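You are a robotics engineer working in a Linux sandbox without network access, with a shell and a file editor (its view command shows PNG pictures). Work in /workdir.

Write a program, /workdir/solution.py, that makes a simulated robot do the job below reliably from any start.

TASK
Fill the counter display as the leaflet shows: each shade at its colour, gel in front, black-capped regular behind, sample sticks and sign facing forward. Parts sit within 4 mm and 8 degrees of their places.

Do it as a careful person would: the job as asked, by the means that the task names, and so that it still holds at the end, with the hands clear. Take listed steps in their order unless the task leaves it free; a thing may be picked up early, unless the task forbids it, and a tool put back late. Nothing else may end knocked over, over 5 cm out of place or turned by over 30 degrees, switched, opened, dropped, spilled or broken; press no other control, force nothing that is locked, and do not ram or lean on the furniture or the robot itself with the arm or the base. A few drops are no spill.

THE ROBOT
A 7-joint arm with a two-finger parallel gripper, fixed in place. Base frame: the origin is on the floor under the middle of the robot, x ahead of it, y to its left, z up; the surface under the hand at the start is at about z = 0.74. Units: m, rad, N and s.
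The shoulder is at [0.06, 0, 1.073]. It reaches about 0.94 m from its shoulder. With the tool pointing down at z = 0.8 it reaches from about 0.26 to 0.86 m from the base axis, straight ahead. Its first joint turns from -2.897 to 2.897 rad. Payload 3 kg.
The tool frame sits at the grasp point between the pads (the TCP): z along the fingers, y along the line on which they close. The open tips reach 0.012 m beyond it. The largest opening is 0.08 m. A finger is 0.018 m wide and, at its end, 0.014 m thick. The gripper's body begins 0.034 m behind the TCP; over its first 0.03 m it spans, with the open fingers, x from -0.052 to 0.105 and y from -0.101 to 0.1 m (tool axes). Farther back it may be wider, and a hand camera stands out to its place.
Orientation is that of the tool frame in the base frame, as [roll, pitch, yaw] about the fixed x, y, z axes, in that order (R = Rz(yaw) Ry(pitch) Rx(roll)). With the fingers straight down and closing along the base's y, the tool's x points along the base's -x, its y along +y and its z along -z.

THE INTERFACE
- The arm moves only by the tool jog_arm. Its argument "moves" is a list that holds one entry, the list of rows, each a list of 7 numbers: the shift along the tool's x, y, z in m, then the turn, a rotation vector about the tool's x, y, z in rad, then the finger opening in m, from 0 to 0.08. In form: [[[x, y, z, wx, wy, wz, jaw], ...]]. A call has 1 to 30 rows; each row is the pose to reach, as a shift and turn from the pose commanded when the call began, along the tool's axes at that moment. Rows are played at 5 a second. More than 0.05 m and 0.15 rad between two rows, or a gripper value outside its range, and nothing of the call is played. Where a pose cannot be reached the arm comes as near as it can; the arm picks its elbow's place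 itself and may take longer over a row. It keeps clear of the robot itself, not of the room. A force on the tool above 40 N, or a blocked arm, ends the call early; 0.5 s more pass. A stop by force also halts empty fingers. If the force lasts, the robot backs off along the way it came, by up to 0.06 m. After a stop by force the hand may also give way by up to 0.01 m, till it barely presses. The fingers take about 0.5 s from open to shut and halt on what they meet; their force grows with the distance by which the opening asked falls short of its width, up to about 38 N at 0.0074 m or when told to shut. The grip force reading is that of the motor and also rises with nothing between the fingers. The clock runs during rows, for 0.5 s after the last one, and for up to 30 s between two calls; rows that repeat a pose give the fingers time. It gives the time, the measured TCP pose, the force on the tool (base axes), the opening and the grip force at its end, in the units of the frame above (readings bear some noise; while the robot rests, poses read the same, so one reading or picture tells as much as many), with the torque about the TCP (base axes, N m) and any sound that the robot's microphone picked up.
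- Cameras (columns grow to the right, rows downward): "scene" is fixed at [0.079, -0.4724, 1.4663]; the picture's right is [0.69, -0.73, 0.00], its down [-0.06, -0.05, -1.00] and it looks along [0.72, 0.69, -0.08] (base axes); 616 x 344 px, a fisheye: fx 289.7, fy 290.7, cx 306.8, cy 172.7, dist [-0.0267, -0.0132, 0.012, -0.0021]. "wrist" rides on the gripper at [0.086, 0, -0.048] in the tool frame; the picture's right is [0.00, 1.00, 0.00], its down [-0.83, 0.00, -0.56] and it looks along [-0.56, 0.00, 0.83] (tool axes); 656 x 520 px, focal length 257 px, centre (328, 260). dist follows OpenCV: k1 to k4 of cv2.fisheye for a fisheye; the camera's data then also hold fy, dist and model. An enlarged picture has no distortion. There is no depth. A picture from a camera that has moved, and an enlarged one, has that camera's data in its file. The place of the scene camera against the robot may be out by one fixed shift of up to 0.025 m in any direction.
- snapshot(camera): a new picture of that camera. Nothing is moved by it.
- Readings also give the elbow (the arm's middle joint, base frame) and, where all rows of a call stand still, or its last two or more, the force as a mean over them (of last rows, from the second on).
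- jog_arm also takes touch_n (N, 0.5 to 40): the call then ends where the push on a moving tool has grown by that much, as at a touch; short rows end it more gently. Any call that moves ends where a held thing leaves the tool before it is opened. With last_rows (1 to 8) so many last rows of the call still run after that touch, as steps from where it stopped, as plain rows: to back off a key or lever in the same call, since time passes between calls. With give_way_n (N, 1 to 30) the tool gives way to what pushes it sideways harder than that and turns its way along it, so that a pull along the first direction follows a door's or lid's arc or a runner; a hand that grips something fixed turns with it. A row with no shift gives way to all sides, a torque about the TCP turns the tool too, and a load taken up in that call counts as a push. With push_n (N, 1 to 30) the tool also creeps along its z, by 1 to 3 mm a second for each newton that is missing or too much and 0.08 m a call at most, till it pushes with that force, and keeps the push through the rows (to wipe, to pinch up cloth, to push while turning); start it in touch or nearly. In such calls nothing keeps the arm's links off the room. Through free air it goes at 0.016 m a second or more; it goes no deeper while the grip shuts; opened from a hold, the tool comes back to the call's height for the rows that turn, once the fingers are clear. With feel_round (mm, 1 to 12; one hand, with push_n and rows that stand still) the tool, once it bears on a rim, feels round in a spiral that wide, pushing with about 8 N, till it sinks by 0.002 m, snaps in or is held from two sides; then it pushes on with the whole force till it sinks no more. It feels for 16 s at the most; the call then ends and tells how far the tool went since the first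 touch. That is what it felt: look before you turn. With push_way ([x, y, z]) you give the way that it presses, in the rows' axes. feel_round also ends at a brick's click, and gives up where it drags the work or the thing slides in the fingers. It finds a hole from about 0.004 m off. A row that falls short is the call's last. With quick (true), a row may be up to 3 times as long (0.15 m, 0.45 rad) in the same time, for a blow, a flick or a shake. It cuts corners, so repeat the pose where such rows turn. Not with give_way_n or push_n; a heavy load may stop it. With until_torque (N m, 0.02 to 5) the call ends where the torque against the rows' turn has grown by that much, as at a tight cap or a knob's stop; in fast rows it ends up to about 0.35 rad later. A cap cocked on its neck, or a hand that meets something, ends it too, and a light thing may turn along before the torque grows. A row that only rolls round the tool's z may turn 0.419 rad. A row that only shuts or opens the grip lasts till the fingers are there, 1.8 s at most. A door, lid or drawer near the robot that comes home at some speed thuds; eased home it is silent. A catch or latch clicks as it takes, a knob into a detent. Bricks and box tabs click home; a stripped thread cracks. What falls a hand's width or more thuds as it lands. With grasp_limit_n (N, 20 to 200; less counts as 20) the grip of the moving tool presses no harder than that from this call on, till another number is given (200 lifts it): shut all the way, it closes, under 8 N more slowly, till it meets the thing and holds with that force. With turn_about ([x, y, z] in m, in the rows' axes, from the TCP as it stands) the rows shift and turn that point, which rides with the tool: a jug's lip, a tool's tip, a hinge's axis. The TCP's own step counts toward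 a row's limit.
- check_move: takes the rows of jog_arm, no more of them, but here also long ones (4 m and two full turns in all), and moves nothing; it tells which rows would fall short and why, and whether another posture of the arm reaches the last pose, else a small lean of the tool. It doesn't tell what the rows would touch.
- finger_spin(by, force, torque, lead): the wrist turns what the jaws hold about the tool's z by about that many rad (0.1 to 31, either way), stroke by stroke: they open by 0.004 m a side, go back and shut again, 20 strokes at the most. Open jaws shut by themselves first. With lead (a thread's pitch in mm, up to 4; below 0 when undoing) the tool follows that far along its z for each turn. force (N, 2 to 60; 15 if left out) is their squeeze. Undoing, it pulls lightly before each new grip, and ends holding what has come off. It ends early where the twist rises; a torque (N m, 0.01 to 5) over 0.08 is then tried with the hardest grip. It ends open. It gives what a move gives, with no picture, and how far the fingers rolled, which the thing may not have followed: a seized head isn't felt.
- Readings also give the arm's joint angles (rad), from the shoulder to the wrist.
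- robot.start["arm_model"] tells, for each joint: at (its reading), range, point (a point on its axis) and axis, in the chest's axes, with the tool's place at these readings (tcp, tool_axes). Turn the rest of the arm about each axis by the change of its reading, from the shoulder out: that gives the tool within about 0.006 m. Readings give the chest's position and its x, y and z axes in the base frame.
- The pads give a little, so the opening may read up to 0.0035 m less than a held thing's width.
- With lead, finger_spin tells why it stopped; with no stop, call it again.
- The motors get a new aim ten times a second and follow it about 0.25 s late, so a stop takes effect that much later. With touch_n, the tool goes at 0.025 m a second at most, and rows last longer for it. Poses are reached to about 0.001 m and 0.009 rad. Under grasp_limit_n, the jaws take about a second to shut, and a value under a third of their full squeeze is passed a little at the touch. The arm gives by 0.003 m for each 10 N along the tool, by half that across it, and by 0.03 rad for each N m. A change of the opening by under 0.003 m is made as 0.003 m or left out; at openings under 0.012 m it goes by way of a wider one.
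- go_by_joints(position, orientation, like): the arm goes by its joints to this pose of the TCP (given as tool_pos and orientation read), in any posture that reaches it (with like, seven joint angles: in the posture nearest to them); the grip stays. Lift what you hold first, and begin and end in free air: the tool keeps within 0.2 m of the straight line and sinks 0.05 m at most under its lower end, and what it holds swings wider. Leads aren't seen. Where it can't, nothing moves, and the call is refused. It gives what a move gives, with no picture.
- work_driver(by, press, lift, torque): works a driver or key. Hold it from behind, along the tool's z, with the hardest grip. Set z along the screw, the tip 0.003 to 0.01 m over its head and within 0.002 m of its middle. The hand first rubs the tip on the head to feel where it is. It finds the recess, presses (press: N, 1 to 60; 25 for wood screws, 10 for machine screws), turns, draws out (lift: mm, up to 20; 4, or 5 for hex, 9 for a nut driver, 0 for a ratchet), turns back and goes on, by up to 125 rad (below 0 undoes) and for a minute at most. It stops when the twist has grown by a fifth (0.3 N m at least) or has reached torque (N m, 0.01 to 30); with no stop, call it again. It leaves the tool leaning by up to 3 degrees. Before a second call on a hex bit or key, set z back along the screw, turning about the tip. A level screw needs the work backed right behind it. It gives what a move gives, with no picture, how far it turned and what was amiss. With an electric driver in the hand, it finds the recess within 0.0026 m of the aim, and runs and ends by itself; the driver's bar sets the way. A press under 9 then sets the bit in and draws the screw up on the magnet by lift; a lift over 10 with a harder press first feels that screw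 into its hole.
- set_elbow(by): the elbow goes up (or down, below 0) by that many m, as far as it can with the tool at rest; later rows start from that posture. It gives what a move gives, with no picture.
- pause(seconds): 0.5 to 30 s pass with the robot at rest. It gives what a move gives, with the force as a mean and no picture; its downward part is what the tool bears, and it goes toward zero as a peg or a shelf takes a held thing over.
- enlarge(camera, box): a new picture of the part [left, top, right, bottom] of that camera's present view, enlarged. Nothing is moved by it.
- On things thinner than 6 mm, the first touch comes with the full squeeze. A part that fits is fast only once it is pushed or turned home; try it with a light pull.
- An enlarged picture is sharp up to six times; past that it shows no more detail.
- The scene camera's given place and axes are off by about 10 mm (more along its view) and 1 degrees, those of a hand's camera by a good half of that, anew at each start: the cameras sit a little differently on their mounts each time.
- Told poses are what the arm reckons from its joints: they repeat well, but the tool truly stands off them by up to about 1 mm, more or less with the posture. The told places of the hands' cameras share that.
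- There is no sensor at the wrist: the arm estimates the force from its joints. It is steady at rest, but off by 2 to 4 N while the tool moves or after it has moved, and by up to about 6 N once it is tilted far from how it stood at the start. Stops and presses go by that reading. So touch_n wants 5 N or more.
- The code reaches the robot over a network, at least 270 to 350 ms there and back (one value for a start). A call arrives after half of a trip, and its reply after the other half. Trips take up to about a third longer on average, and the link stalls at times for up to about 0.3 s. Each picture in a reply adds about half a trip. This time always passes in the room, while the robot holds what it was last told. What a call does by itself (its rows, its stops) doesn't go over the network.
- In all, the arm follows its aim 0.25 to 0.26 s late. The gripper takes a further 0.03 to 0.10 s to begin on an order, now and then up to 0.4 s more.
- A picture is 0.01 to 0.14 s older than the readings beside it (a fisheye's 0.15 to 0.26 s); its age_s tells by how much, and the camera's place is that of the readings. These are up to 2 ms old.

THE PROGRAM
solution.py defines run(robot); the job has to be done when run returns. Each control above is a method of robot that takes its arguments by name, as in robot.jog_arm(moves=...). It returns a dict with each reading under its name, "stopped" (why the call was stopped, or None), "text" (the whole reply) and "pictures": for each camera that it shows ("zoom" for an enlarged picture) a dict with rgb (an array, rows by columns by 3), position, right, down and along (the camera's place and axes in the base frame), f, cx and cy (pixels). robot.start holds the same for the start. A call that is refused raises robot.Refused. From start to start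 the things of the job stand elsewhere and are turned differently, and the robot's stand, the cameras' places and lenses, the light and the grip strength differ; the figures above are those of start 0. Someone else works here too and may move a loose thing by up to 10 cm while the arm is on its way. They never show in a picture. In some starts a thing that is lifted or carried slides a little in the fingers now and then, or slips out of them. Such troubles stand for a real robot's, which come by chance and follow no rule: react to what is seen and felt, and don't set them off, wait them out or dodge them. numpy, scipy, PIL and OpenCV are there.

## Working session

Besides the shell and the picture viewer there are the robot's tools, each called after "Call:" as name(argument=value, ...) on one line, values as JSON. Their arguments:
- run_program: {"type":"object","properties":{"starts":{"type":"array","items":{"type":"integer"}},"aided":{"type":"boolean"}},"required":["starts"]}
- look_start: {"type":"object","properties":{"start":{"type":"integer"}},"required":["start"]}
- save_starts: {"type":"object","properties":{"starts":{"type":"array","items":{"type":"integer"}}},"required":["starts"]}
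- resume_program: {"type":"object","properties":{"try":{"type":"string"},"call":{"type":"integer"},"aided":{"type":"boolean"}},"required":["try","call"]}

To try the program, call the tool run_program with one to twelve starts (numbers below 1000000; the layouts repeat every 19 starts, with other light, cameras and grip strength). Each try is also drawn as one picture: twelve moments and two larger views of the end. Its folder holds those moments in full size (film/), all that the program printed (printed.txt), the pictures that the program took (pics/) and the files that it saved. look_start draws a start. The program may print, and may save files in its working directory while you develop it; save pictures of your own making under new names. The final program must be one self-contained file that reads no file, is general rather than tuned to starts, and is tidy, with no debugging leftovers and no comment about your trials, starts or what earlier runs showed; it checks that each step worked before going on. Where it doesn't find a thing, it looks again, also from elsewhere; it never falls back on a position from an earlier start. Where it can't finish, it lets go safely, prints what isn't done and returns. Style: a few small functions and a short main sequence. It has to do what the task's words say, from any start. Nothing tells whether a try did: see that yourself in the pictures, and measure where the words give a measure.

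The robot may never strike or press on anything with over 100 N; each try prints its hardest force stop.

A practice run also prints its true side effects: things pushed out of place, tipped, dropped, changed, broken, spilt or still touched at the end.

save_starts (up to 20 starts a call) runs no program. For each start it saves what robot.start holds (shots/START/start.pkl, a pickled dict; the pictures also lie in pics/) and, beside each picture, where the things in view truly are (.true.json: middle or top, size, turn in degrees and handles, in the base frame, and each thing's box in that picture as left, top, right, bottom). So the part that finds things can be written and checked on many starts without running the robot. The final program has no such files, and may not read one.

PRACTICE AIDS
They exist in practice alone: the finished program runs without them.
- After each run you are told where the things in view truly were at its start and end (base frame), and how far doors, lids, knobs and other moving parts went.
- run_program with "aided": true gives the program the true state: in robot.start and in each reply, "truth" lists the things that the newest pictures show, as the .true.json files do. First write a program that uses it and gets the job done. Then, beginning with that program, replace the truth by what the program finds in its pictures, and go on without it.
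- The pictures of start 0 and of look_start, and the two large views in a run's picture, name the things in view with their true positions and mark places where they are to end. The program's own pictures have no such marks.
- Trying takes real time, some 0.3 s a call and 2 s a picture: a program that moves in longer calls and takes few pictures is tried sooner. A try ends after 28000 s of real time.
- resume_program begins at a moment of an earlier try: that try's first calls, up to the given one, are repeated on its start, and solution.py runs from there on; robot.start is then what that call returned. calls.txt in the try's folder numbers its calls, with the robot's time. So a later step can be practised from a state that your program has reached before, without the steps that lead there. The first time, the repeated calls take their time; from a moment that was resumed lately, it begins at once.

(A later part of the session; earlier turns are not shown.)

```bash
cd /workdir; ls runs/036_start292; wc -l runs/036_start*/calls.txt; head -5 runs/036_start292/calls.txt; tail -60 runs/036_start292/calls.txt | cut -c1-160
```

```text
calls.txt
film
film.png
pics
printed.txt
solution.py
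   394 runs/036_start285/calls.txt
   449 runs/036_start286/calls.txt
   387 runs/036_start287/calls.txt
   445 runs/036_start288/calls.txt
   428 runs/036_start292/calls.txt
   425 runs/036_start293/calls.txt
   386 runs/036_start295/calls.txt
   358 runs/036_start296/calls.txt
   499 runs/036_start299/calls.txt
   401 runs/036_start300/calls.txt
   411 runs/036_start301/calls.txt
   497 runs/036_start303/calls.txt
  5080 total
1 0.2 s snapshot
2 5.9 s jog_arm
3 6.3 s snapshot
4 12.2 s jog_arm
5 13.3 s jog_arm
369 820.4 s enlarge
370 821.1 s check_move
371 822.8 s jog_arm
372 825.9 s jog_arm
373 827.5 s jog_arm
374 833.7 s jog_arm
375 835.9 s jog_arm
376 837.4 s jog_arm
377 837.7 s enlarge
378 839.6 s jog_arm
379 842.3 s jog_arm
380 845.9 s jog_arm
381 847.5 s jog_arm
382 849.4 s jog_arm
383 849.8 s enlarge
384 854.9 s jog_arm
385 856.8 s jog_arm
386 857.1 s snapshot
387 861.4 s jog_arm
388 861.7 s snapshot
389 865.5 s jog_arm
390 865.9 s snapshot
391 874.0 s jog_arm
392 875.8 s jog_arm
393 876.1 s enlarge
394 879.7 s jog_arm
395 881.4 s jog_arm
396 884.8 s jog_arm
397 890.5 s jog_arm
398 890.9 s enlarge
399 897.0 s jog_arm
400 898.6 s jog_arm
401 899.0 s enlarge
402 902.5 s jog_arm
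403 904.1 s jog_arm
404 907.5 s jog_arm
405 913.2 s jog_arm
406 913.6 s enlarge
407 917.6 s jog_arm
408 919.4 s jog_arm
409 919.8 s snapshot
410 924.0 s jog_arm
411 924.4 s snapshot
412 928.2 s jog_arm
413 928.6 s snapshot
414 936.7 s jog_arm
415 938.6 s jog_arm
416 938.9 s enlarge
417 942.4 s jog_arm
418 944.0 s jog_arm
419 947.4 s jog_arm
420 953.1 s jog_arm
421 953.5 s enlarge
422 957.5 s jog_arm
423 959.4 s jog_arm
424 959.8 s snapshot
425 964.0 s jog_arm
426 964.3 s snapshot
427 968.2 s jog_arm
428 968.7 s snapshot
```

```bash
cd /workdir; cat dev/p/45_search.py; cat dev/build.sh; ls dev
```

```text
def painted(views, paint, points):
    """For each point, the sum of this paint over the views and the number of views that show it."""
    total = shown = 0
    for view in views:
        spots = view.pixels(points)
        free = view.at(view.free, spots)
        total, shown = total + view.at(view.paint(paint), spots) * free, shown + free
    return total, shown


def likeness(views, thing, places, white="white"):
    """For each place, how well the thing's large pieces would show their paints there, from 0 to 1."""
    places, chance = np.array(places), np.random.default_rng(0)
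    result, sides = np.zeros(len(places)), thing.side(places, np.mean([view.origin() for view in views], axis=0))
    for side in np.unique(sides):
        scores, some = [], places[sides == side]
        for paint, points in thing.looks[side]:
            if np.ptp(points[:, 0]) > 0 and (np.ptp(points[:, 2]) > 15 * MM or thing.kind == "stick"):
                middle = (points.min(0) + points.max(0)) / 2
                probes = middle + (chance.choice(points, 24) - middle) * chance.uniform(0.45, 0.95, (24, 1))
                probes = probes @ some[:, :3, :3].transpose(0, 2, 1) + some[:, None, :3, 3]
                total, shown = painted(views, white if paint == "white" else paint, probes)
                scores.append(total.sum(1) / (shown.sum(1) + 3))
        result[sides == side] = np.prod(scores, axis=0) ** (1 / len(scores))
    return result


def disc(radius):
    size = 2 * round(radius / CELL) + 1
    return cv2.getStructuringElement(cv2.MORPH_ELLIPSE, (size, size))


class Counter:
    """A map of the counter: the heights of the clutter, and of the fringe (its margin, and cloth) that is best avoided."""

    def __init__(self, frame, views):
        self.frame, self.corner = frame, np.array([-0.65, -0.45])
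        x, y = np.meshgrid(np.arange(650) * CELL + self.corner[0], np.arange(420) * CELL + self.corner[1])
        self.grid = carry(frame, np.dstack([x, y, 0 * x]))
        self.board = self.draw(np.zeros(x.shape, np.float32), frame, board_shape()[:1])
        (wood, shown), (cloth, _) = painted(views, "wood", self.grid), painted(views, "cloth", self.grid)
        cloth = cv2.morphologyEx(np.uint8(cloth > 0.7 * shown), cv2.MORPH_OPEN, disc(0.004))
        hidden = np.uint8((wood < 0.4) & (shown > 0) & (self.board == 0) & (cv2.dilate(cloth, disc(0.02)) == 0))
        bulky = hidden & cv2.dilate(cv2.erode(hidden, disc(0.03)), disc(0.048))
        # The leaflet slopes up to the wall; at the front, the wood only ends at the counter's edge.
        tall = np.where(y > -0.2, np.maximum(0.1, 1.55 * (y - 0.185)), 0.013)
        self.clutter = np.float32(np.where(y > 0.29, 1, cv2.erode(bulky, disc(0.014)) * tall))
        self.fringe = np.maximum(cv2.dilate(bulky, np.ones((13, 13))) * tall, cloth * 0.03) + (y > 0.29)

    def cells(self, points):
        """Column and row in the map, and height over the counter."""
        local = carry(inv(self.frame), points)
        return np.clip((local[..., :2] - self.corner) / CELL, 0, np.array(self.grid.shape[1::-1]) - 1), local[..., 2]

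    def at(self, heights, points):
        cells = np.rint(self.cells(points)[0]).astype(int)
        return self.frame[2, 3] + heights[cells[..., 1], cells[..., 0]]

    def floor(self, point):
        return self.at(self.board, point)

    def draw(self, heights, place, pieces):
        for piece in pieces:
            cells, z = self.cells(carry(place, piece.points))
            layer = np.zeros_like(heights)
            cv2.fillConvexPoly(layer, cv2.convexHull(np.int32(cells * 16)), float(z.max()), shift=4)
            np.maximum(heights, layer, out=heights)
        return heights


def map_strays(view, paint, others):
    """Adds two maps to a view: the paint where no known thing accounts for it, and white that stands out."""
    stray, least, display = view.paint(paint).copy(), view.rgb.min(2), others[0].pose
    ridges = ramp(least / (cv2.morphologyEx(least, cv2.MORPH_OPEN, np.ones((45, 45))) + 0.01), 1.1, 1.4) - 0.4
    for step in steps_shape():
        view.blank(ridges, carry(display, step.points), 1)
    view.blank(stray, carry(display, box(None, (-135, 135), (-80,), (10, 28)).points), 1)  # the name plates
    for other in others:
        for piece in other.pieces:
            points = carry(other.pose, piece.points)
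            if piece.paint == "leaf":  # the sign's print has many colours, but a stick may lean in front of it
                stray *= (1 + view.blank(np.ones_like(stray), points, 1)) / 2
            elif piece.paint == paint and other.kind == "display":  # not the holes in its rings
                view.blank(stray, points, int(9 * MM * view.f / norm(points[0] - view.origin())) + 3, fill=False)
            elif piece.paint == paint:
                view.blank(stray, points, 3)
    view.maps.update(stray=stray, chalk=view.paint("white") * (0.58 + 0.7 * ridges))


def patches(views, counter, heights):
    """Points at these heights at which the views agree on a stray patch of paint, the clearest first."""
    grid, layers = counter.grid[::2, ::2] + UP * np.reshape(heights, (-1, 1, 1, 1)), []
    for level in grid:
        total, shown = painted(views, "stray", level)
        layer = np.float32(total / (shown + 1))
        layers.append(cv2.GaussianBlur(layer, (0, 0), 1.2) - 0.7 * cv2.GaussianBlur(layer, (0, 0), 6))
    layers = np.array(layers) * (counter.fringe[::2, ::2] < 0.05)
    peaks = (layers > 0.04) & (layers == maximum_filter(layers, 5))
    return grid[peaks][np.argsort(-layers[peaks])]


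# Leans in degrees, from the likeliest on; how many guesses are tried, unless a match is known, till one is good enough.
STANDING, LYING, LEANING = [0], [90], range(10, 131, 10)
SEARCHES = [(STANDING, 8, 0.6, 0.6), (LYING, 10, 0.55, 0.7), (LEANING, 40, 0.58, 0.76)]


def spine(thing, places):
    """Points along a thing's axis, for a pose or for many."""
    return places[..., None, :3, 3] + places[..., None, :3, 2] * np.linspace(0.1, 0.9, 5)[:, None] * thing.length


def stances(thing, counter, leans):
    """Families of poses, each with its likelihood, that have the thing's coloured piece at the origin."""
    coloured = [piece.points for look in thing.looks for piece in look if piece.paint not in ("white", "dark")]
    anchors = [shift(*(points.min(0) + points.max(0)) / -2) for points in coloured]
    if leans is STANDING:
        upright = pose(axes=counter.frame[:3, :3])
        return [(np.array([upright @ turn(z=np.pi * k) @ anchors[0]]), 1) for k in range(len(thing.looks))]
    axes = np.array([turn(z=rad(heading)) @ turn(x=rad(lean)) for lean in leans for heading in range(0, 360, 6)])
    if thing.bottle:
        return [(axes @ anchors[0], 1)]
    return [(axes @ turn(z=rad(roll)) @ anchors[anchor], odds)
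            for roll, anchor, odds in ((0, 2, 1), (180, 1, 1), (90, 1, 0.6), (270, 1, 0.6))]


def guesses(views, thing, counter, others, leans):
    """Poses in free space that put the thing's coloured piece on a patch of its colour, the likeliest first."""
    families, found, standing = stances(thing, counter, leans), [], leans is STANDING
    if standing:
        heights = BOARD / (1 + thing.bottle) - families[0][0][0, 2, 3]
    else:
        heights = np.arange(0.004, 0.17, 0.006) if leans is LEANING else 0.018 if thing.bottle else 0.005
    for view in views:
        map_strays(view, thing.shade or "leaf", others)
    spots = patches(views, counter, heights)[:25 if standing else 12]
    ground = counter.draw(counter.board + counter.clutter, others[0].pose, steps_shape())
    props = cv2.dilate(Relief(counter, others).heights, disc(0.008))
    taken = np.vstack([spine(other, other.pose) for other in others])
    for (k, spot), (family, odds) in itertools.product(enumerate(spots), families):
        places = shift(*spot) @ family
        lines = spine(thing, places)
        sunk = np.maximum(counter.at(ground, lines) - lines[..., 2], 0).max(1)
        free = (sunk < 0.01) & (norm(lines[:, :, None] - taken, axis=-1).min((1, 2)) > 0.014)
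        places, lines = places[free], lines[free]
        gaps = np.maximum(lines[..., 2] - counter.at(props, lines) - (0.018 if thing.bottle else 0.006), 0)
        # Both halves must rest on something, and not in it.
        floating = 0 if standing else gaps[:, :3].min(1) + gaps[:, 2:].min(1) + sunk[free]
        scores = likeness(views, thing, places, "chalk") * np.exp(-floating / 0.02)
        for rank in range(3 if k else 6):
            if np.any(scores > 0.05):
                best = np.argmax(scores)
                found.append((scores[best] * odds * (1 + rank) ** -0.35 * (1 if standing else 0.9 ** k), places[best]))
                scores = scores * (np.abs(lines - lines[best]).max((1, 2)) > 0.014)
    return [place for _, place in sorted(found, key=lambda pair: -pair[0])]


def level_frame(place, at=0.0):
    """The frame, this far along a leaning part, with z along it, x level and y downward."""
    return along(carry(place, UP * at), place[:3, 2], np.cross(place[:3, 2], UP))


def pivot_of(thing, place):
    return shift(*carry(place, thing.middle)) if lean_of(place) < STANDS else level_frame(place, thing.length / 2)


def climb(views, thing, place, aloft=False):
    """Slides and turns a guess, and if it is aloft also lifts and tips it, to where its paints match best."""
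    chance, size = np.random.default_rng(0), np.ptp(thing.points, axis=0).max()
    freedom = ((size, size, 0, 0, 0, 2 * (thing.kind == "sign")) if lean_of(place) < STANDS
               else (size, size * aloft, size, 2 * aloft, 2, 0))
    for spread in (0.1, 0.07, 0.05, 0.035, 0.025):
        pivot = pivot_of(thing, place)
        steps = chance.normal(size=(120, 6)) * spread * freedom
        places = [place] + [pivot @ from_vector(step) @ inv(pivot) @ place for step in steps]
        place = places[np.argmax(likeness(views, thing, places))]
    return place


def refit(views, thing, place, counter, others):
    """Fits a part that rests near this place; gives its pose and the share of its outline that was seen."""
    floor, hidden, sure = counter.floor(place[:3, 3]), 0.0, 0.0  # sure is the height at which the place is best known
    if lean_of(place) >= STANDS:
        doubt = (8, 3, 8, 5, 8, 0.5) if thing.bottle or len(views) > 1 else (8, 1, 8, 0.2, 8, 0.5)
    elif np.all(np.abs((inv(others[0].pose) @ place)[:2, 3]) < (0.158, 0.08)):  # in the display
        doubt, hidden = (2, 2, 3, 2, 2, 0.3), place[2, 3] + ROWS[thing.kind][2] * MM
    elif thing.bottle:
        place, doubt = raised(place, floor - place[2, 3]), (8, 8, 0.3, 0.2, 0.2, 0.1)
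    else:  # in a rack
        place, hidden, sure = raised(place, floor - place[2, 3]), floor + 0.02, thing.length
        doubt = (8, 8, 0.3, 2, 2, 4 if thing.kind == "sign" else 0.3)
    starts, searches = [place], [(10, 6, 3, 2, 1.5, 1) if doubt[0] > 2 else (6, 4, 2, 1.5, 1)]
    if thing.kind == "sign":  # in a slot it leans either way, and seen edge on it has several edges close together
        starts, searches = [leaning(place, rad(lean), sure) for lean in (0, 3, -3)], searches + [(3, 2, 1)]
    place, share = max((fit(views, thing, start, doubt, others, pivot_of(thing, start), reaches, hidden)
                        for start, reaches in itertools.product(starts, searches)), key=lambda pair: pair[1])
    #D if sure and thing.kind == "sign": note('  racked sign', share, mmdeg(inv(counter.frame) @ place))
    if sure and thing.kind == "sign":  # it is taken upright: a hand that leant back with it could be out of reach
        place = leaning(place, 0, sure)
    return place, share


def find(views, thing, counter, others):
    """The pose of a part that stands, lies or leans anywhere on the counter, and how well it matches."""
    def judged(guess):
        place, share = refit(views, thing, guess, counter, others)
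        return place, np.sqrt(share * likeness(views, thing, [place])[0])

    best = (None, 0.0) if thing.pose is None else judged(thing.pose)
    for leans, tries, known, enough in SEARCHES[:1] if thing.kind == "sign" else SEARCHES:
        for guess in guesses(views, thing, counter, others, leans)[:tries] if best[1] <= known else ():
            if best[1] <= enough and thing.kind == "stick" and leans is not STANDING:  # on white, it may climb astray
                best = max(best, judged(guess), key=lambda pair: pair[1])
            if best[1] <= enough:
                best = max(best, judged(climb(views, thing, guess, leans is LEANING)), key=lambda pair: pair[1])
    return best
#!/bin/bash
# build.sh dev|final [extra files appended after the parts]; lines with "#D " are dev-only
cd /workdir; mode=$1; shift
if [ $mode = dev ]; then cat dev/p/*.py dev/x_log.py "$@" | sed 's/#D //' > solution.py
else cat dev/p/*.py | grep -v '#D ' > solution.py; fi
python3 -c "import ast;ast.parse(open('solution.py').read())"; wc -l solution.py
brief.sh
build.sh
cases.pkl
cols.py
common.py
drops.sh
ed.py
ends.py
final_a.py
final_b.py
final_c.py
flow.sh
geo.py
hand.py
lib0.py
m.png
m2.png
m3.png
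mont.py
ortho.py
p
p_bak012
p_bak013
p_bak016
p_bak020
p_bak021
p_bak023
p_bak028
p_bak031
r0.txt
r1.txt
sheet.py
sheet_s0.png
sheet_s12.png
sheet_w0.png
sheet_w12.png
sheet_w18.png
sheet_w6.png
show.py
sur.pkl
t1.py
t10.py
t11.py
t12.py
t13.py
t14.py
t15.py
t16.py
t17.py
t18.py
t2.py
t20.py
t21.py
t22.py
t23.py
t24.py
t25.py
t26.py
t27.py
t28.py
t29.py
t3.py
t30.py
t31.py
t32.py
t33.py
t34.py
t35.py
t36.py
t37.py
t38.py
t39.py
t4.py
t40.py
t41.py
t42.py
t43.py
t44.py
t45.py
t46.py
t47.py
t48.py
t49.py
t5.py
t50.py
t51.py
t52.py
t53.py
t54.py
t55.py
t56.py
t57.py
t58.py
t59.py
t6.py
t60.py
t61.py
t62.py
t63.py
t64.py
t7.py
t8.py
t9.py
truths.py
x1.py
x11.npy
x2.py
x_common.py
x_drop.py
x_drop1.py
x_drop2.py
x_drop3.py
x_first.py
x_flip.py
x_log.py
x_sign.py
```

```bash
cd /workdir; cat dev/x_log.py; cat dev/brief.sh; cat dev/x_sign.py | head -40; grep -c . runs/036_start296/calls.txt; grep -v -E 'jog_arm$|snapshot$|enlarge$|check_move$' runs/036_start*/calls.txt | head -20
```

```text
import pickle, time
np.set_printoptions(precision=2,suppress=True,linewidth=200)
LOG=open('log.txt','w'); KEPT=[]; CALLS=[0,{}]
def mmdeg(T): v=to_vector(T); return np.r_[v[:3]*1000,np.degrees(v[3:])]
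def note(*a): print(f'[{CALLS[0]}]',*[f'{x:.2f}' if isinstance(x,(float,np.floating)) else x for x in a],file=LOG,flush=True)
def keep(tag,views,things,**kw):
    import zlib
    V=[dict(png=cv2.imencode('.png',v.raw)[1],told=v.told,f=v.f,centre=v.centre,width=2*abs(v.fingers[0].points[0,1])+0.001) for v in views]
    with open('kept.pkl','ab') as f: pickle.dump(dict(tag=tag,call=CALLS[0],views=V,eye=dict(views[0].eye.__dict__),things=[(t.kind,t.shade,t.pose) for t in things],truth=CALLS[1],**kw),f)
class Counted:
    def __init__(s,r): s.r=r; s.start=r.start; s.Refused=r.Refused
    def __getattr__(s,n):
        def f(**k):
            CALLS[0]+=1; r=getattr(s.r,n)(**k)
            CALLS[1].update({t['name']:t for t in r.get('truth') or []})
            if n!='check_move' and ((r.get('stopped') and 'as much as was asked' not in r['stopped']) or 'ound' in r['text']): note('  !',n,(r.get('stopped') or '')[:150],[l for l in r['text'].splitlines() if 'ound' in l])
            return r
        return f
_run=run
def run(robot):
    t=time.process_time(); _run(Counted(robot)); note('end cpu',time.process_time()-t)
def brief(T):
    z=T[:3,2]; return '(%.0f %.0f %.0f h%.0f t%.0f>%.0f)'%(*T[:3,3]*1000,np.degrees(np.arctan2(-T[1,1],-T[0,1])),np.degrees(np.arccos(min(1,-z[2]))),np.degrees(np.arctan2(-z[0],z[1])))
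#!/bin/bash
# brief.sh run... : the unusual lines of a log
for r in "$@"; do for d in /workdir/runs/$r*/; do echo "== $(basename $d) tries $(grep -c 'try end' $d/log.txt) takes $(grep -c '  grip' $d/log.txt) $(tail -1 $d/log.txt | cut -c1-40)"
grep "TROUBLE\|GIVE\|  !\|blocked\|make room\|seat .* False\|STOP" $d/log.txt | grep -v "arm was stopped" | cut -c1-${W:-120} | head -${N:-14}; done; done

def _run(robot):
    job=Job(robot); job.get_bearings(); sc,arm,hand=job.scene,job.arm,job.hand
    job.fill(sc.sign); seat=sc.seat(sc.sign)
    def lean():
        v=arm.look(carry(seat,[(side*0.12,0,z) for z in (0,0.14)]),0.012); sc.check(sc.display,[v]); st=sc.seat(sc.sign)
        pl,sh=refit([v],sc.sign,st,sc.counter,sc.others(sc.sign)); keep('held',[v],[sc.display]); sc.sign.pose=pl
        return sh,mmdeg(inv(st)@pl)
    side=1
    tool=lambda dy: sc.seat(sc.sign)@hand_at(np.eye(4),(side*0.075,dy*MM,0.130),side*np.pi/2)
    arm.grip(0.03); hand.travel(raised(tool(0),0.04)); note('START',*lean())
    for gap,dy in [(4.5,0),(4.5,0),(4.5,-1),(4.5,1),(4.5,-2),(4.5,2),(4.5,-3),(4.5,0),(6,0),(4.5,3),(6,0),(4.5,-3),(3.6,0),(4.5,3),(3.6,0)]:
        arm.jaw=0.03; arm.go(raised(tool(dy),0.03),rest=3); arm.go(tool(dy),step=0.005,rest=2); arm.grip(gap*MM); w=arm.width; off=mmdeg(inv(sc.seat(sc.sign))@arm.pose)[1]
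        arm.go(raised(arm.aim,0.04),step=0.005,rest=3)
        note('TRIAL',gap,dy,w*1000,off,*lean())
    # flipped wrist
    T=sc.counter.frame@hand_at(np.eye(4),(-0.066,-0.03,0.17),rad(-45),rad(32))
    hand.travel(hand_at(sc.counter.frame,(0,-0.15,0.32)))
    H=raised(T,0.12)@shift()
    try:
        arm.read(robot.go_by_joints(position=H[:3,3].tolist(),orientation=Rotation.from_matrix(H[:3,:3]).as_euler('xyz').tolist(),like=[1.75,0.71,-0.24,1.53,2.68,-0.57,-1.99])); arm.aim=arm.pose
        note('FLIP',arm.joints); arm.move(T); note('FLIP',arm.joints,arm.stopped)
    except robot.Refused as e: note('refused',str(e)[:200])
    job.unwind(); note('AFTER',arm.joints)
358
runs/036_start286/calls.txt:98 236.5 s go_by_joints
runs/036_start286/calls.txt:221 503.7 s go_by_joints
runs/036_start286/calls.txt:409 924.0 s go_by_joints
runs/036_start287/calls.txt:112 271.5 s go_by_joints
runs/036_start288/calls.txt:391 835.8 s go_by_joints
runs/036_start292/calls.txt:246 548.8 s go_by_joints
runs/036_start293/calls.txt:217 495.1 s go_by_joints
runs/036_start295/calls.txt:113 273.5 s go_by_joints
runs/036_start296/calls.txt:331 716.9 s go_by_joints
runs/036_start299/calls.txt:95 211.9 s go_by_joints
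runs/036_start299/calls.txt:457 983.7 s go_by_joints
runs/036_start300/calls.txt:345 780.3 s go_by_joints
runs/036_start301/calls.txt:119 275.7 s go_by_joints
runs/036_start301/calls.txt:371 811.1 s go_by_joints
runs/036_start303/calls.txt:212 480.0 s go_by_joints
runs/036_start303/calls.txt:333 764.5 s go_by_joints
```

View /workdir/runs/036_start292/film.png

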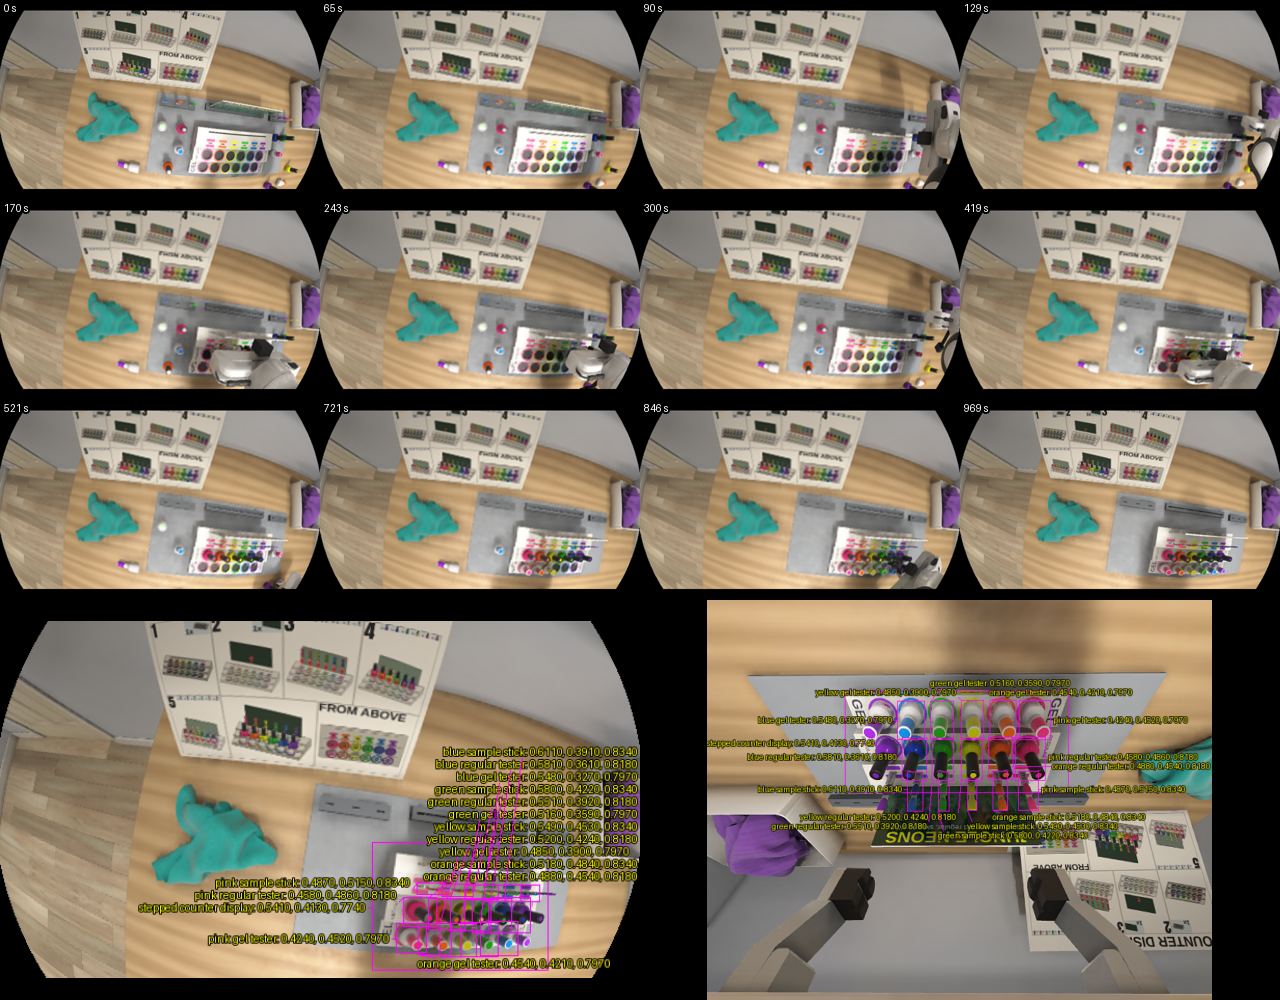

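```bash
cd /workdir; cp -r dev/p dev/p_bak036; dev/build.sh dev
```

```text
1496 solution.py
```

Call:
run_program(starts=[286,288,292,296,303], aided=true)

```text
start 286: the program ran to its end; ended at 834 s after 383 calls; force stops 0; side effects: none; picture: runs/037_start286/film.png
truly, at the start (base frame, m): stepped counter display middle [0.611, 0.343, 0.774], turned -45.0 degrees; pink gel tester middle [0.665, 0.119, 0.779], turned 77.0 degrees; pink regular tester middle [0.513, 0.534, 0.79], turned -45.0 degrees; pink sample stick middle [0.873, 0.282, 0.798], turned -45.0 degrees; orange gel tester middle [0.769, 0.116, 0.787], turned 130.0 degrees; orange regular tester middle [0.422, 0.532, 0.79], turned -11.0 degrees; orange sample stick middle [0.551, 0.605, 0.798], turned -45.0 degrees; yellow gel tester middle [0.353, 0.318, 0.779], turned -139.0 degrees; yellow regular tester middle [0.718, -0.008, 0.782], turned 66.0 degrees; yellow sample stick middle [0.904, 0.252, 0.798], turned -45.0 degrees; green gel tester middle [0.468, 0.578, 0.787], turned -79.0 degrees; green regular tester middle [0.864, 0.189, 0.79], turned 121.0 degrees; green sample stick middle [0.581, 0.574, 0.798], turned -45.0 degrees; blue gel tester middle [0.429, 0.432, 0.787], turned -151.0 degrees; blue regular tester middle [0.803, 0.244, 0.79], turned -28.0 degrees; blue sample stick middle [0.52, 0.635, 0.798], turned -45.0 degrees
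truly, at the end (base frame, m): stepped counter display middle [0.611, 0.343, 0.774], turned -45.0 degrees; pink gel tester middle [0.495, 0.381, 0.797], turned 47.0 degrees; pink regular tester middle [0.529, 0.415, 0.818], turned 14.0 degrees; pink sample stick middle [0.558, 0.444, 0.834], turned -45.0 degrees; orange gel tester middle [0.526, 0.35, 0.797], turned -155.0 degrees; orange regular tester middle [0.559, 0.383, 0.818], turned 19.0 degrees; orange sample stick middle [0.589, 0.413, 0.834], turned -45.0 degrees; yellow gel tester middle [0.557, 0.319, 0.797], turned 109.0 degrees; yellow regular tester middle [0.591, 0.352, 0.818], turned 67.0 degrees; yellow sample stick middle [0.62, 0.382, 0.834], turned -45.0 degrees; green gel tester middle [0.588, 0.287, 0.797], turned -19.0 degrees; green regular tester middle [0.622, 0.322, 0.818], turned 136.0 degrees; green sample stick middle [0.651, 0.351, 0.834], turned -45.0 degrees; blue gel tester middle [0.619, 0.256, 0.797], turned -76.0 degrees; blue regular tester middle [0.653, 0.29, 0.818], turned -43.0 degrees; blue sample stick middle [0.682, 0.32, 0.834], turned -45.0 degrees
The display is filled.

start 288: the program ran to its end; ended at 880 s after 415 calls; force stops 0; side effects: none; picture: runs/037_start288/film.png
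truly, at the start (base frame, m): stepped counter display middle [0.541, 0.413, 0.774], turned -45.0 degrees; pink gel tester middle [0.608, 0.136, 0.779], turned -62.0 degrees; pink regular tester middle [0.442, 0.605, 0.79], turned -45.0 degrees; pink sample stick middle [0.803, 0.353, 0.798], turned -45.0 degrees; orange gel tester middle [0.729, 0.11, 0.779], turned 3.0 degrees; orange regular tester middle [0.296, 0.682, 0.754], turned 9.0 degrees; orange sample stick middle [0.48, 0.675, 0.798], turned -45.0 degrees; yellow gel tester middle [0.305, 0.403, 0.779], turned -94.0 degrees; yellow regular tester middle [0.67, 0.081, 0.782], turned -96.0 degrees; yellow sample stick middle [0.833, 0.322, 0.798], turned -45.0 degrees; green gel tester middle [0.418, 0.667, 0.787], turned 84.0 degrees; green regular tester middle [0.776, 0.27, 0.79], turned -62.0 degrees; green sample stick middle [0.511, 0.645, 0.798], turned -45.0 degrees; blue gel tester middle [0.396, 0.559, 0.787], turned -62.0 degrees; blue regular tester middle [0.732, 0.315, 0.79], turned -28.0 degrees; blue sample stick middle [0.45, 0.706, 0.798], turned -45.0 degrees
truly, at the end (base frame, m): stepped counter display middle [0.541, 0.413, 0.774], turned -45.0 degrees; pink gel tester middle [0.424, 0.452, 0.797], turned -137.0 degrees; pink regular tester middle [0.458, 0.486, 0.818], turned 14.0 degrees; pink sample stick middle [0.487, 0.515, 0.834], turned -45.0 degrees; orange gel tester middle [0.456, 0.421, 0.797], turned -72.0 degrees; orange regular tester middle [0.49, 0.455, 0.818], turned 6.0 degrees; orange sample stick middle [0.518, 0.483, 0.834], turned -45.0 degrees; yellow gel tester middle [0.487, 0.389, 0.797], turned -169.0 degrees; yellow regular tester middle [0.52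, 0.424, 0.818], turned -170.0 degrees; yellow sample stick middle [0.549, 0.453, 0.834], turned -45.0 degrees; green gel tester middle [0.518, 0.359, 0.797], turned 145.0 degrees; green regular tester middle [0.552, 0.393, 0.818], turned 12.0 degrees; green sample stick middle [0.58, 0.421, 0.834], turned -45.0 degrees; blue gel tester middle [0.549, 0.327, 0.797], turned 14.0 degrees; blue regular tester middle [0.583, 0.361, 0.818], turned -58.0 degrees; blue sample stick middle [0.611, 0.39, 0.834], turned -45.0 degrees
The display is filled.

start 292: the program ran to its end; ended at 1028 s after 444 calls; force stops 0; side effects: none; picture: runs/037_start292/film.png
truly, at the start (base frame, m): stepped counter display middle [0.541, 0.413, 0.774], turned -45.0 degrees; pink gel tester middle [0.686, 0.269, 0.787], turned -45.0 degrees; pink regular tester middle [0.442, 0.605, 0.79], turned -45.0 degrees; pink sample stick middle [0.803, 0.353, 0.798], turned -45.0 degrees; orange gel tester middle [0.673, 0.061, 0.755], turned 37.0 degrees; orange regular tester middle [0.333, 0.53, 0.79], turned 17.0 degrees; orange sample stick middle [0.48, 0.675, 0.798], turned -45.0 degrees; yellow gel tester middle [0.292, 0.402, 0.779], turned -101.0 degrees; yellow regular tester middle [0.737, 0.1, 0.782], turned 21.0 degrees; yellow sample stick middle [0.833, 0.322, 0.798], turned -45.0 degrees; green gel tester middle [0.397, 0.649, 0.787], turned -79.0 degrees; green regular tester middle [0.776, 0.27, 0.79], turned -62.0 degrees; green sample stick middle [0.511, 0.645, 0.798], turned -45.0 degrees; blue gel tester middle [0.396, 0.559, 0.787], turned -62.0 degrees; blue regular tester middle [0.732, 0.315, 0.79], turned -28.0 degrees; blue sample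 stick middle [0.45, 0.706, 0.798], turned -45.0 degrees
truly, at the end (base frame, m): stepped counter display middle [0.541, 0.413, 0.774], turned -45.0 degrees; pink gel tester middle [0.423, 0.452, 0.797], turned -121.0 degrees; pink regular tester middle [0.457, 0.486, 0.818], turned 13.0 degrees; pink sample stick middle [0.486, 0.515, 0.834], turned -45.0 degrees; orange gel tester middle [0.455, 0.42, 0.797], turned 33.0 degrees; orange regular tester middle [0.489, 0.454, 0.818], turned -57.0 degrees; orange sample stick middle [0.518, 0.484, 0.834], turned -45.0 degrees; yellow gel tester middle [0.487, 0.389, 0.797], turned -176.0 degrees; yellow regular tester middle [0.52, 0.424, 0.818], turned -54.0 degrees; yellow sample stick middle [0.549, 0.453, 0.834], turned -45.0 degrees; green gel tester middle [0.517, 0.359, 0.797], turned -154.0 degrees; green regular tester middle [0.551, 0.392, 0.818], turned 12.0 degrees; green sample stick middle [0.58, 0.421, 0.834], turned -45.0 degrees; blue gel tester middle [0.548, 0.328, 0.797], turned 14.0 degrees; blue regular tester middle [0.582, 0.361, 0.818], turned -43.0 degrees; blue sample stick middle [0.611, 0.391, 0.834], turned -45.0 degrees
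yellow gel: the yellow gel is not where it was
The display is filled.

start 296: the program ran to its end; ended at 802 s after 366 calls; force stops 0; side effects: none; picture: runs/037_start296/film.png
truly, at the start (base frame, m): stepped counter display middle [0.611, 0.343, 0.774], turned -45.0 degrees; pink gel tester middle [0.716, 0.169, 0.787], turned 144.0 degrees; pink regular tester middle [0.513, 0.534, 0.79], turned -45.0 degrees; pink sample stick middle [0.873, 0.282, 0.798], turned -45.0 degrees; orange gel tester middle [0.801, 0.153, 0.787], turned -79.0 degrees; orange regular tester middle [0.422, 0.532, 0.79], turned -11.0 degrees; orange sample stick middle [0.551, 0.605, 0.798], turned -45.0 degrees; yellow gel tester middle [0.377, 0.308, 0.779], turned -142.0 degrees; yellow regular tester middle [0.781, 0.028, 0.782], turned -104.0 degrees; yellow sample stick middle [0.904, 0.252, 0.798], turned -45.0 degrees; green gel tester middle [0.468, 0.578, 0.787], turned -79.0 degrees; green regular tester middle [0.907, 0.14, 0.782], turned 11.0 degrees; green sample stick middle [0.581, 0.574, 0.798], turned -45.0 degrees; blue gel tester middle [0.467, 0.488, 0.787], turned -62.0 degrees; blue regular tester middle [0.803, 0.244, 0.79], turned -28.0 degrees; blue sample stick middle [0.52, 0.635, 0.798], turned -45.0 degrees
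truly, at the end (base frame, m): stepped counter display middle [0.611, 0.343, 0.774], turned -45.0 degrees; pink gel tester middle [0.494, 0.381, 0.797], turned 69.0 degrees; pink regular tester middle [0.528, 0.415, 0.818], turned 15.0 degrees; pink sample stick middle [0.557, 0.444, 0.834], turned -45.0 degrees; orange gel tester middle [0.525, 0.349, 0.797], turned -4.0 degrees; orange regular tester middle [0.559, 0.384, 0.818], turned 139.0 degrees; orange sample stick middle [0.589, 0.413, 0.834], turned -45.0 degrees; yellow gel tester middle [0.557, 0.318, 0.797], turned 113.0 degrees; yellow regular tester middle [0.591, 0.352, 0.818], turned -119.0 degrees; yellow sample stick middle [0.62, 0.382, 0.834], turned -45.0 degrees; green gel tester middle [0.588, 0.287, 0.797], turned -19.0 degrees; green regular tester middle [0.622, 0.321, 0.818], turned 41.0 degrees; green sample stick middle [0.65, 0.35, 0.834], turned -45.0 degrees; blue gel tester middle [0.619, 0.256, 0.797], turned 43.0 degrees; blue regular tester middle [0.653, 0.29, 0.818], turned -44.0 degrees; blue sample stick middle [0.682, 0.32, 0.834], turned -45.0 degrees
The display is filled.

start 303: the program ran to its end; ended at 1054 s after 480 calls; force stops 0; side effects: none; picture: runs/037_start303/film.png
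truly, at the start (base frame, m): stepped counter display middle [0.541, 0.413, 0.774], turned -45.0 degrees; pink gel tester middle [0.568, 0.176, 0.779], turned -26.0 degrees; pink regular tester middle [0.442, 0.605, 0.79], turned -45.0 degrees; pink sample stick middle [0.803, 0.353, 0.798], turned -45.0 degrees; orange gel tester middle [0.744, 0.068, 0.779], turned -79.0 degrees; orange regular tester middle [0.32, 0.543, 0.79], turned -29.0 degrees; orange sample stick middle [0.48, 0.675, 0.798], turned -45.0 degrees; yellow gel tester middle [0.441, 0.254, 0.779], turned 35.0 degrees; yellow regular tester middle [0.621, 0.098, 0.756], turned 135.0 degrees; yellow sample stick middle [0.833, 0.322, 0.798], turned -45.0 degrees; green gel tester middle [0.396, 0.675, 0.787], turned 172.0 degrees; green regular tester middle [0.849, 0.188, 0.754], turned 4.0 degrees; green sample stick middle [0.511, 0.645, 0.798], turned -45.0 degrees; blue gel tester middle [0.396, 0.559, 0.787], turned -62.0 degrees; blue regular tester middle [0.732, 0.315, 0.79], turned -28.0 degrees; blue sample stick middle [0.45, 0.706, 0.798], turned -45.0 degrees
truly, at the end (base frame, m): stepped counter display middle [0.54, 0.413, 0.774], turned -45.0 degrees; pink gel tester middle [0.424, 0.452, 0.797], turned -102.0 degrees; pink regular tester middle [0.457, 0.486, 0.818], turned 15.0 degrees; pink sample stick middle [0.486, 0.515, 0.834], turned -45.0 degrees; orange gel tester middle [0.455, 0.422, 0.797], turned -108.0 degrees; orange regular tester middle [0.488, 0.455, 0.818], turned -104.0 degrees; orange sample stick middle [0.517, 0.484, 0.834], turned -45.0 degrees; yellow gel tester middle [0.486, 0.39, 0.797], turned -40.0 degrees; yellow regular tester middle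 [0.52, 0.424, 0.818], turned -90.0 degrees; yellow sample stick middle [0.548, 0.452, 0.834], turned -45.0 degrees; green gel tester middle [0.517, 0.359, 0.797], turned -129.0 degrees; green regular tester middle [0.55, 0.393, 0.818], turned 124.0 degrees; green sample stick middle [0.579, 0.422, 0.834], turned -45.0 degrees; blue gel tester middle [0.548, 0.328, 0.797], turned -2.0 degrees; blue regular tester middle [0.581, 0.362, 0.818], turned -43.0 degrees; blue sample stick middle [0.611, 0.391, 0.834], turned -45.0 degrees
The display is filled.
```

```bash
cd /workdir; cp dev/final_c.py solution.py; for s in 285 286 288 296 303 292; do echo "== $s"; awk 'NR>=18 && NR<=62{printf "%d:%s%.1f ", $1, substr($4,1,1), $2-p} {p=$2}' runs/036_start$s/calls.txt; echo; done; for s in 286 288 292 296 303; do echo == $s; grep -n "sign\|straighten" runs/037_start$s/log.txt | cut -c1-150 | head -14; done; sed -n 1,45p runs/037_start288/log.txt | cut -c1-170
```

```text
== 285
18:s0.3 19:c30.6 20:j5.9 21:j1.7 22:e0.3 23:c0.8 24:j1.7 25:j2.9 26:j1.7 27:j3.7 28:j1.5 29:e0.3 30:j1.9 31:j2.6 32:j1.8 33:j1.4 34:e0.4 35:j1.9 36:j2.6 37:j2.9 38:j2.6 39:j3.3 40:j2.1 41:j1.7 42:j1.6 43:j3.5 44:j5.9 45:j1.1 46:e0.4 47:c1.0 48:j4.7 49:e0.4 50:c0.6 51:j1.7 52:j3.0 53:j1.7 54:j5.9 55:j2.7 56:j1.4 57:e0.4 58:j2.3 59:j3.0 60:j4.7 61:j1.6 62:j1.8 
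== 286
18:s0.4 19:c30.5 20:j5.1 21:e0.3 22:c0.9 23:j1.8 24:j3.1 25:j1.6 26:j3.8 27:j1.5 28:e0.3 29:j1.9 30:j2.8 31:j3.1 32:j2.6 33:j3.3 34:j2.1 35:j2.1 36:j1.6 37:j3.5 38:j5.6 39:e0.4 40:c0.9 41:j4.7 42:e0.3 43:c0.7 44:j1.6 45:j3.1 46:j1.6 47:j5.9 48:j2.7 49:j1.4 50:e0.4 51:j2.4 52:j2.8 53:j4.7 54:j1.7 55:j1.9 56:e0.3 57:c0.7 58:j4.3 59:e0.4 60:c0.6 61:j1.7 62:j3.0 
== 288
18:s0.3 19:c21.6 20:j5.8 21:j1.6 22:e0.3 23:c0.8 24:j1.7 25:j3.0 26:j1.6 27:j3.6 28:j1.5 29:e0.3 30:j1.8 31:j2.8 32:j1.6 33:j1.4 34:e0.5 35:j1.9 36:j2.9 37:j3.0 38:j2.6 39:j3.2 40:j2.0 41:j1.6 42:j1.6 43:j3.4 44:j5.9 45:j1.0 46:e0.3 47:c0.8 48:j4.7 49:e0.3 50:c0.6 51:j1.6 52:j3.0 53:j1.6 54:j5.8 55:j4.6 56:j1.4 57:e0.3 58:j2.3 59:j2.7 60:j1.6 61:j1.4 62:j2.8 
== 296
18:s0.3 19:c30.4 20:j5.1 21:e0.3 22:c0.8 23:j1.5 24:j3.1 25:j1.6 26:j3.7 27:j1.5 28:e0.3 29:j1.7 30:j2.8 31:j2.9 32:j2.6 33:j3.2 34:j2.0 35:j1.6 36:j1.6 37:j3.4 38:j5.7 39:e0.2 40:c0.8 41:j4.6 42:e0.3 43:c0.6 44:j1.6 45:j2.7 46:j1.6 47:j5.9 48:j2.6 49:j1.4 50:e0.3 51:j2.2 52:j2.6 53:j4.7 54:j1.4 55:j1.8 56:e0.3 57:c0.6 58:j4.3 59:e0.3 60:c0.6 61:j1.6 62:j3.0 
== 303
18:s0.3 19:c22.6 20:j5.9 21:j1.6 22:e0.3 23:c0.9 24:j1.7 25:j3.0 26:j1.7 27:j3.7 28:j1.4 29:e0.4 30:j2.0 31:j2.7 32:j3.0 33:j2.7 34:j3.2 35:j2.1 36:j2.0 37:j1.7 38:j3.4 39:j5.9 40:j1.0 41:e0.4 42:c0.9 43:j4.9 44:e0.4 45:c0.6 46:j1.7 47:j3.0 48:j1.2 49:j5.9 50:j4.7 51:j1.4 52:e0.4 53:j2.3 54:j2.9 55:j4.6 56:j1.5 57:j1.8 58:e0.4 59:c0.7 60:j4.3 61:e0.3 62:c0.6 
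== 292
18:s0.3 19:c30.5 20:j5.9 21:j1.6 22:e0.4 23:c0.8 24:j1.7 25:j3.0 26:j1.7 27:j3.7 28:j1.5 29:e0.4 30:j1.9 31:j2.8 32:j3.0 33:j2.7 34:j3.2 35:j2.0 36:j2.2 37:j1.6 38:j3.5 39:j5.9 40:j1.0 41:e0.4 42:c0.8 43:j4.7 44:e0.4 45:c0.7 46:j1.7 47:j3.0 48:j1.6 49:j5.9 50:j2.7 51:j1.4 52:e0.3 53:j2.4 54:j2.8 55:j4.4 56:j1.7 57:j1.9 58:e0.3 59:c0.7 60:j3.5 61:e0.4 62:c0.7 
== 286
3:[18]   racked sign 0.78 [ -0.04 153.83   8.23   0.63   0.04   0.02]
5:[18] sign 0.90 take (-75 152 134 h-90 t0>6) leave (-75 68 170 h-90 t0>128)
6:[21]   racked sign 0.89 [  3.53 153.03   8.51   0.19  -1.06   0.03]
16:[39]   seat sign True 0.99 [-0.23  0.4  -0.62] [0.53 0.03 0.03]
193:[383]   seat sign True 0.85 [-0.43  0.2  -0.19] [ 0.8  -0.08  0.09]
== 288
3:[18]   racked sign 0.67 [ -0.41 153.9    8.34   0.56   0.03  -0.19]
8:[18] sign 1.09 take (75 152 134 h90 t10>-89) leave (75 68 170 h90 t10>-90)
9:[22]   racked sign 0.95 [  4.22 152.17   8.61  -0.08  -1.3    0.05]
19:[41]   seat sign True 0.98 [-0.01  1.2   0.07] [ 0.62 -0.05  0.02]
190:[415]   seat sign True 0.68 [0.19 3.26 0.34] [-0.83 -0.06 -0.16]
== 292
3:[18]   racked sign 0.66 [  0.12 153.77   8.21   0.49  -0.16  -0.22]
4:[18]   racked sign 0.65 [  0.25 153.83   8.13   0.51  -0.24  -0.22]
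5:[18]   racked sign 0.65 [  0.32 154.07   8.27   0.68  -0.11  -0.08]
6:[18]   racked sign 0.68 [  0.38 154.41   8.51   0.92  -0.11  -0.06]
7:[18]   racked sign 0.17 [-125.32  144.82    8.39    1.97    0.93   13.77]
8:[18]   racked sign 0.67 [  0.23 154.32   8.5    0.87  -0.11  -0.11]
9:[18]   racked sign 0.66 [  0.26 154.36   8.51   0.89  -0.11  -0.1 ]
10:[18]   racked sign 0.68 [  0.33 154.36   8.5    0.89  -0.13  -0.09]
11:[18]   found sign 0.59 [  0.21 152.52   8.48   0.14  -0.08  -0.09]
19:[18] sign 1.01 take (75 152 135 h90 t10>-89) leave (75 67 170 h90 t10>-90)
20:[22]   racked sign 0.85 [  4.59 152.54   8.51  -0.13  -1.55  -0.18]
30:[41]   seat sign True 0.97 [ 1.1  -3.64  0.44] [ 4.49 -0.06  0.02]
31:[41] straighten
33:[49]   seat sign True 0.84 [ 0.41 -3.19  0.4 ] [ 4.4  -0.24  0.02]
== 296
3:[18]   racked sign 0.78 [  0.08 153.63   8.2    0.53   0.04   0.06]
5:[18] sign 0.91 take (-75 152 134 h-90 t0>-7) leave (-75 67 170 h-90 t0>-120)
6:[21]   racked sign 0.77 [  0.95 152.5    8.47   0.16  -0.27   0.02]
16:[39]   seat sign True 0.97 [-0.59  3.84  0.04] [-2.43 -0.08 -0.02]
17:[39] straighten
19:[47]   seat sign True 0.99 [-0.9   0.79  0.06] [ 0.34  0.01 -0.05]
176:[366]   seat sign True 0.81 [-0.15  0.37 -0.11] [ 0.78 -0.05  0.05]
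== 303
3:[18]   racked sign 0.14 [-143.67  204.16   -0.39   -1.19   -0.74  -19.  ]
4:[18]   racked sign 0.82 [  0.07 153.5    7.73   0.15  -0.08   0.11]
9:[18] sign 1.13 take (75 153 134 h90 t10>-90) leave (75 68 170 h90 t10>-90)
10:[22]   racked sign 0.92 [  0.5  152.82   7.91   0.18  -0.46  -0.07]
20:[41]   seat sign True 0.97 [-0.18  0.46  0.49] [ 0.69  0.15 -0.07]
216:[465]   seat sign True 0.87 [-0.34 -2.65 -0.23] [3.76 0.2  0.04]
235:[465] straighten
237:[473]   seat sign True 0.97 [-0.56  0.89  0.7 ] [ 0.85  0.07 -0.05]
239:[480]   seat sign True 0.80 [-0.22  0.83  0.07] [ 0.87  0.07 -0.01]
[18] display [540.67 414.13 740.24  -0.06   0.01 -45.  ] 0.77 eye [ 1.18 -1.37 -3.89 -0.03 -0.28 -0.31] from [-0.64 -1.4  -3.7 ]
[18]   display 0.78 [ 0.01 -0.08 -0.07]
[18]   racked sign 0.67 [ -0.41 153.9    8.34   0.56   0.03  -0.19]
[18]   found blue stick 0.61 [-270.71  144.44    8.6     1.37   -0.32   -0.01]
[18]   found orange regular 0.78 [-321.72   20.46   19.55   74.77  -67.2   -63.64]
[18]   found yellow gel 0.60 [-159.73 -174.41   -0.45    0.02   -0.01    0.  ]
[18]   found purple gel 0.77 [-330.98  -56.44   16.54   69.96  -70.71  -69.42]
[18] sign 1.09 take (75 152 134 h90 t10>-89) leave (75 68 170 h90 t10>-90)
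[22]   racked sign 0.95 [  4.22 152.17   8.61  -0.08  -1.3    0.05]
[22]   look 0.95 [ 1.39 -0.17  0.25  0.    0.    0.24]
[26]   grip 3.10 [0.6 0.  1.2] [ 0.74  1.07 -0.15  0.91 -0.05  1.14 -1.67]
[29]   held 0.94 [-0.47  0.5  -0.26 -0.14 -0.13  0.22]
[29]   display 0.97 [ 0.1  -0.13  0.2 ]
[31]   try end [-0.48 -0.23 -2.56 -0.04  0.37 -0.11] [0.1 0.1 0.9]
[32]   stage (-5, 12, 4) [-0.76 -0.6   0.32  0.03  0.37 -0.1 ] [-0.1 -0.8  0.5] None
[33]   stage (3, 12, 4) [-2.82  0.34  1.43 -0.03  0.6  -0.16] [-3.1  1.8  0.3] None
[34]   stage (3, 16, 0.5) [-1.   -0.1   1.33  0.1   0.14 -0.1 ] [-0.6 -0.7  2.6] None
[35]   stage (0, 17, 0) [ 1.1   0.35  0.82  0.03 -0.39 -0.17] [ 1.2 -2.8  4.2] None
[41]   seat sign True 0.98 [-0.01  1.2   0.07] [ 0.62 -0.05  0.02]
[41] pink stick 1.60 take (228 142 97 h0 t21>0) leave (-110 32 133 h-0 t20>0)
[44]   look 0.91 [ 0.04  0.43 -0.01  1.46 -0.06  0.  ]
[48]   grip 12.10 [ 2.1 -1.   3. ] [ 0.56  1.03 -0.18  1.2   0.49  0.59 -0.65]
[52]   held 0.95 [ 2.06  0.53 -1.05 -0.16 -1.84  0.06]
[52]   foot [-0.03  0.16 -0.  ]
[52]   display 0.96 [ 0.17 -0.18 -0.09]
[54]   try end [-0.29 -0.36 -3.58 -0.15  0.06  0.14] [ 0.6 -0.8  1.3]
[55]   bottom [ -0.49  -0.67 -15.68  -0.15   0.06   0.14] [-0.2 -0.4  1.5]
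[58]   seat pink stick True 0.89 [ 0.36 -0.08  1.69] [-1.15 -0.1  -0.  ]
[58] orange stick 2.00 take (-228 143 98 h-0 t21>-0) leave (-66 32 133 h-0 t20>0)
[61]   look 0.91 [-0.01  0.62  0.02  1.52  0.13 -0.01]
[65]   grip 12.10 [ 2.1 -2.1  2.7] [ 1.24  0.94 -0.27  1.41  0.21  0.44  0.16]
[69]   held 0.94 [ 3.37  0.51 -1.33 -0.16 -1.8   0.06]
[69]   foot [-0.08  0.23 -0.01]
[69]   display 0.98 [0.03 0.33 0.03]
[71]   try end [-0.19 -0.92 -3.17 -0.33  0.11  0.11] [0.  0.1 1.5]
[72]   bottom [ -0.09  -0.94 -15.67  -0.33  -0.     0.07] [ 0.4 -0.5  1.4]
[75]   seat orange stick True 0.90 [ 0.31 -0.62  1.37] [-0.84 -0.07 -0.  ]
[75] yellow stick 0.79 take (271 143 97 h0 t21>-0) leave (-22 33 133 h0 t20>0)
[78]   look 0.82 [-0.05  0.65  0.02  1.93  0.15 -0.01]
[82]   grip 12.10 [ 0.6 -0.1  1.2] [ 0.5   1.1  -0.19  1.07  0.5   0.66 -0.7 ]
[86]   held 0.96 [ 3.25  0.55 -1.43 -0.18 -2.11  0.06]
[86]   foot [-0.07  0.26 -0.01]
[86]   display 0.97 [-0.32 -0.12  0.03]
[88]   try end [-0.06  0.76  0.58  0.16  0.17  0.2 ] [ 1.  -0.4  8.6]
[91]   try end [-0.19  0.36 -3.43  0.16  0.11 -0.22] [ 0.2 -0.5  1.8]
```

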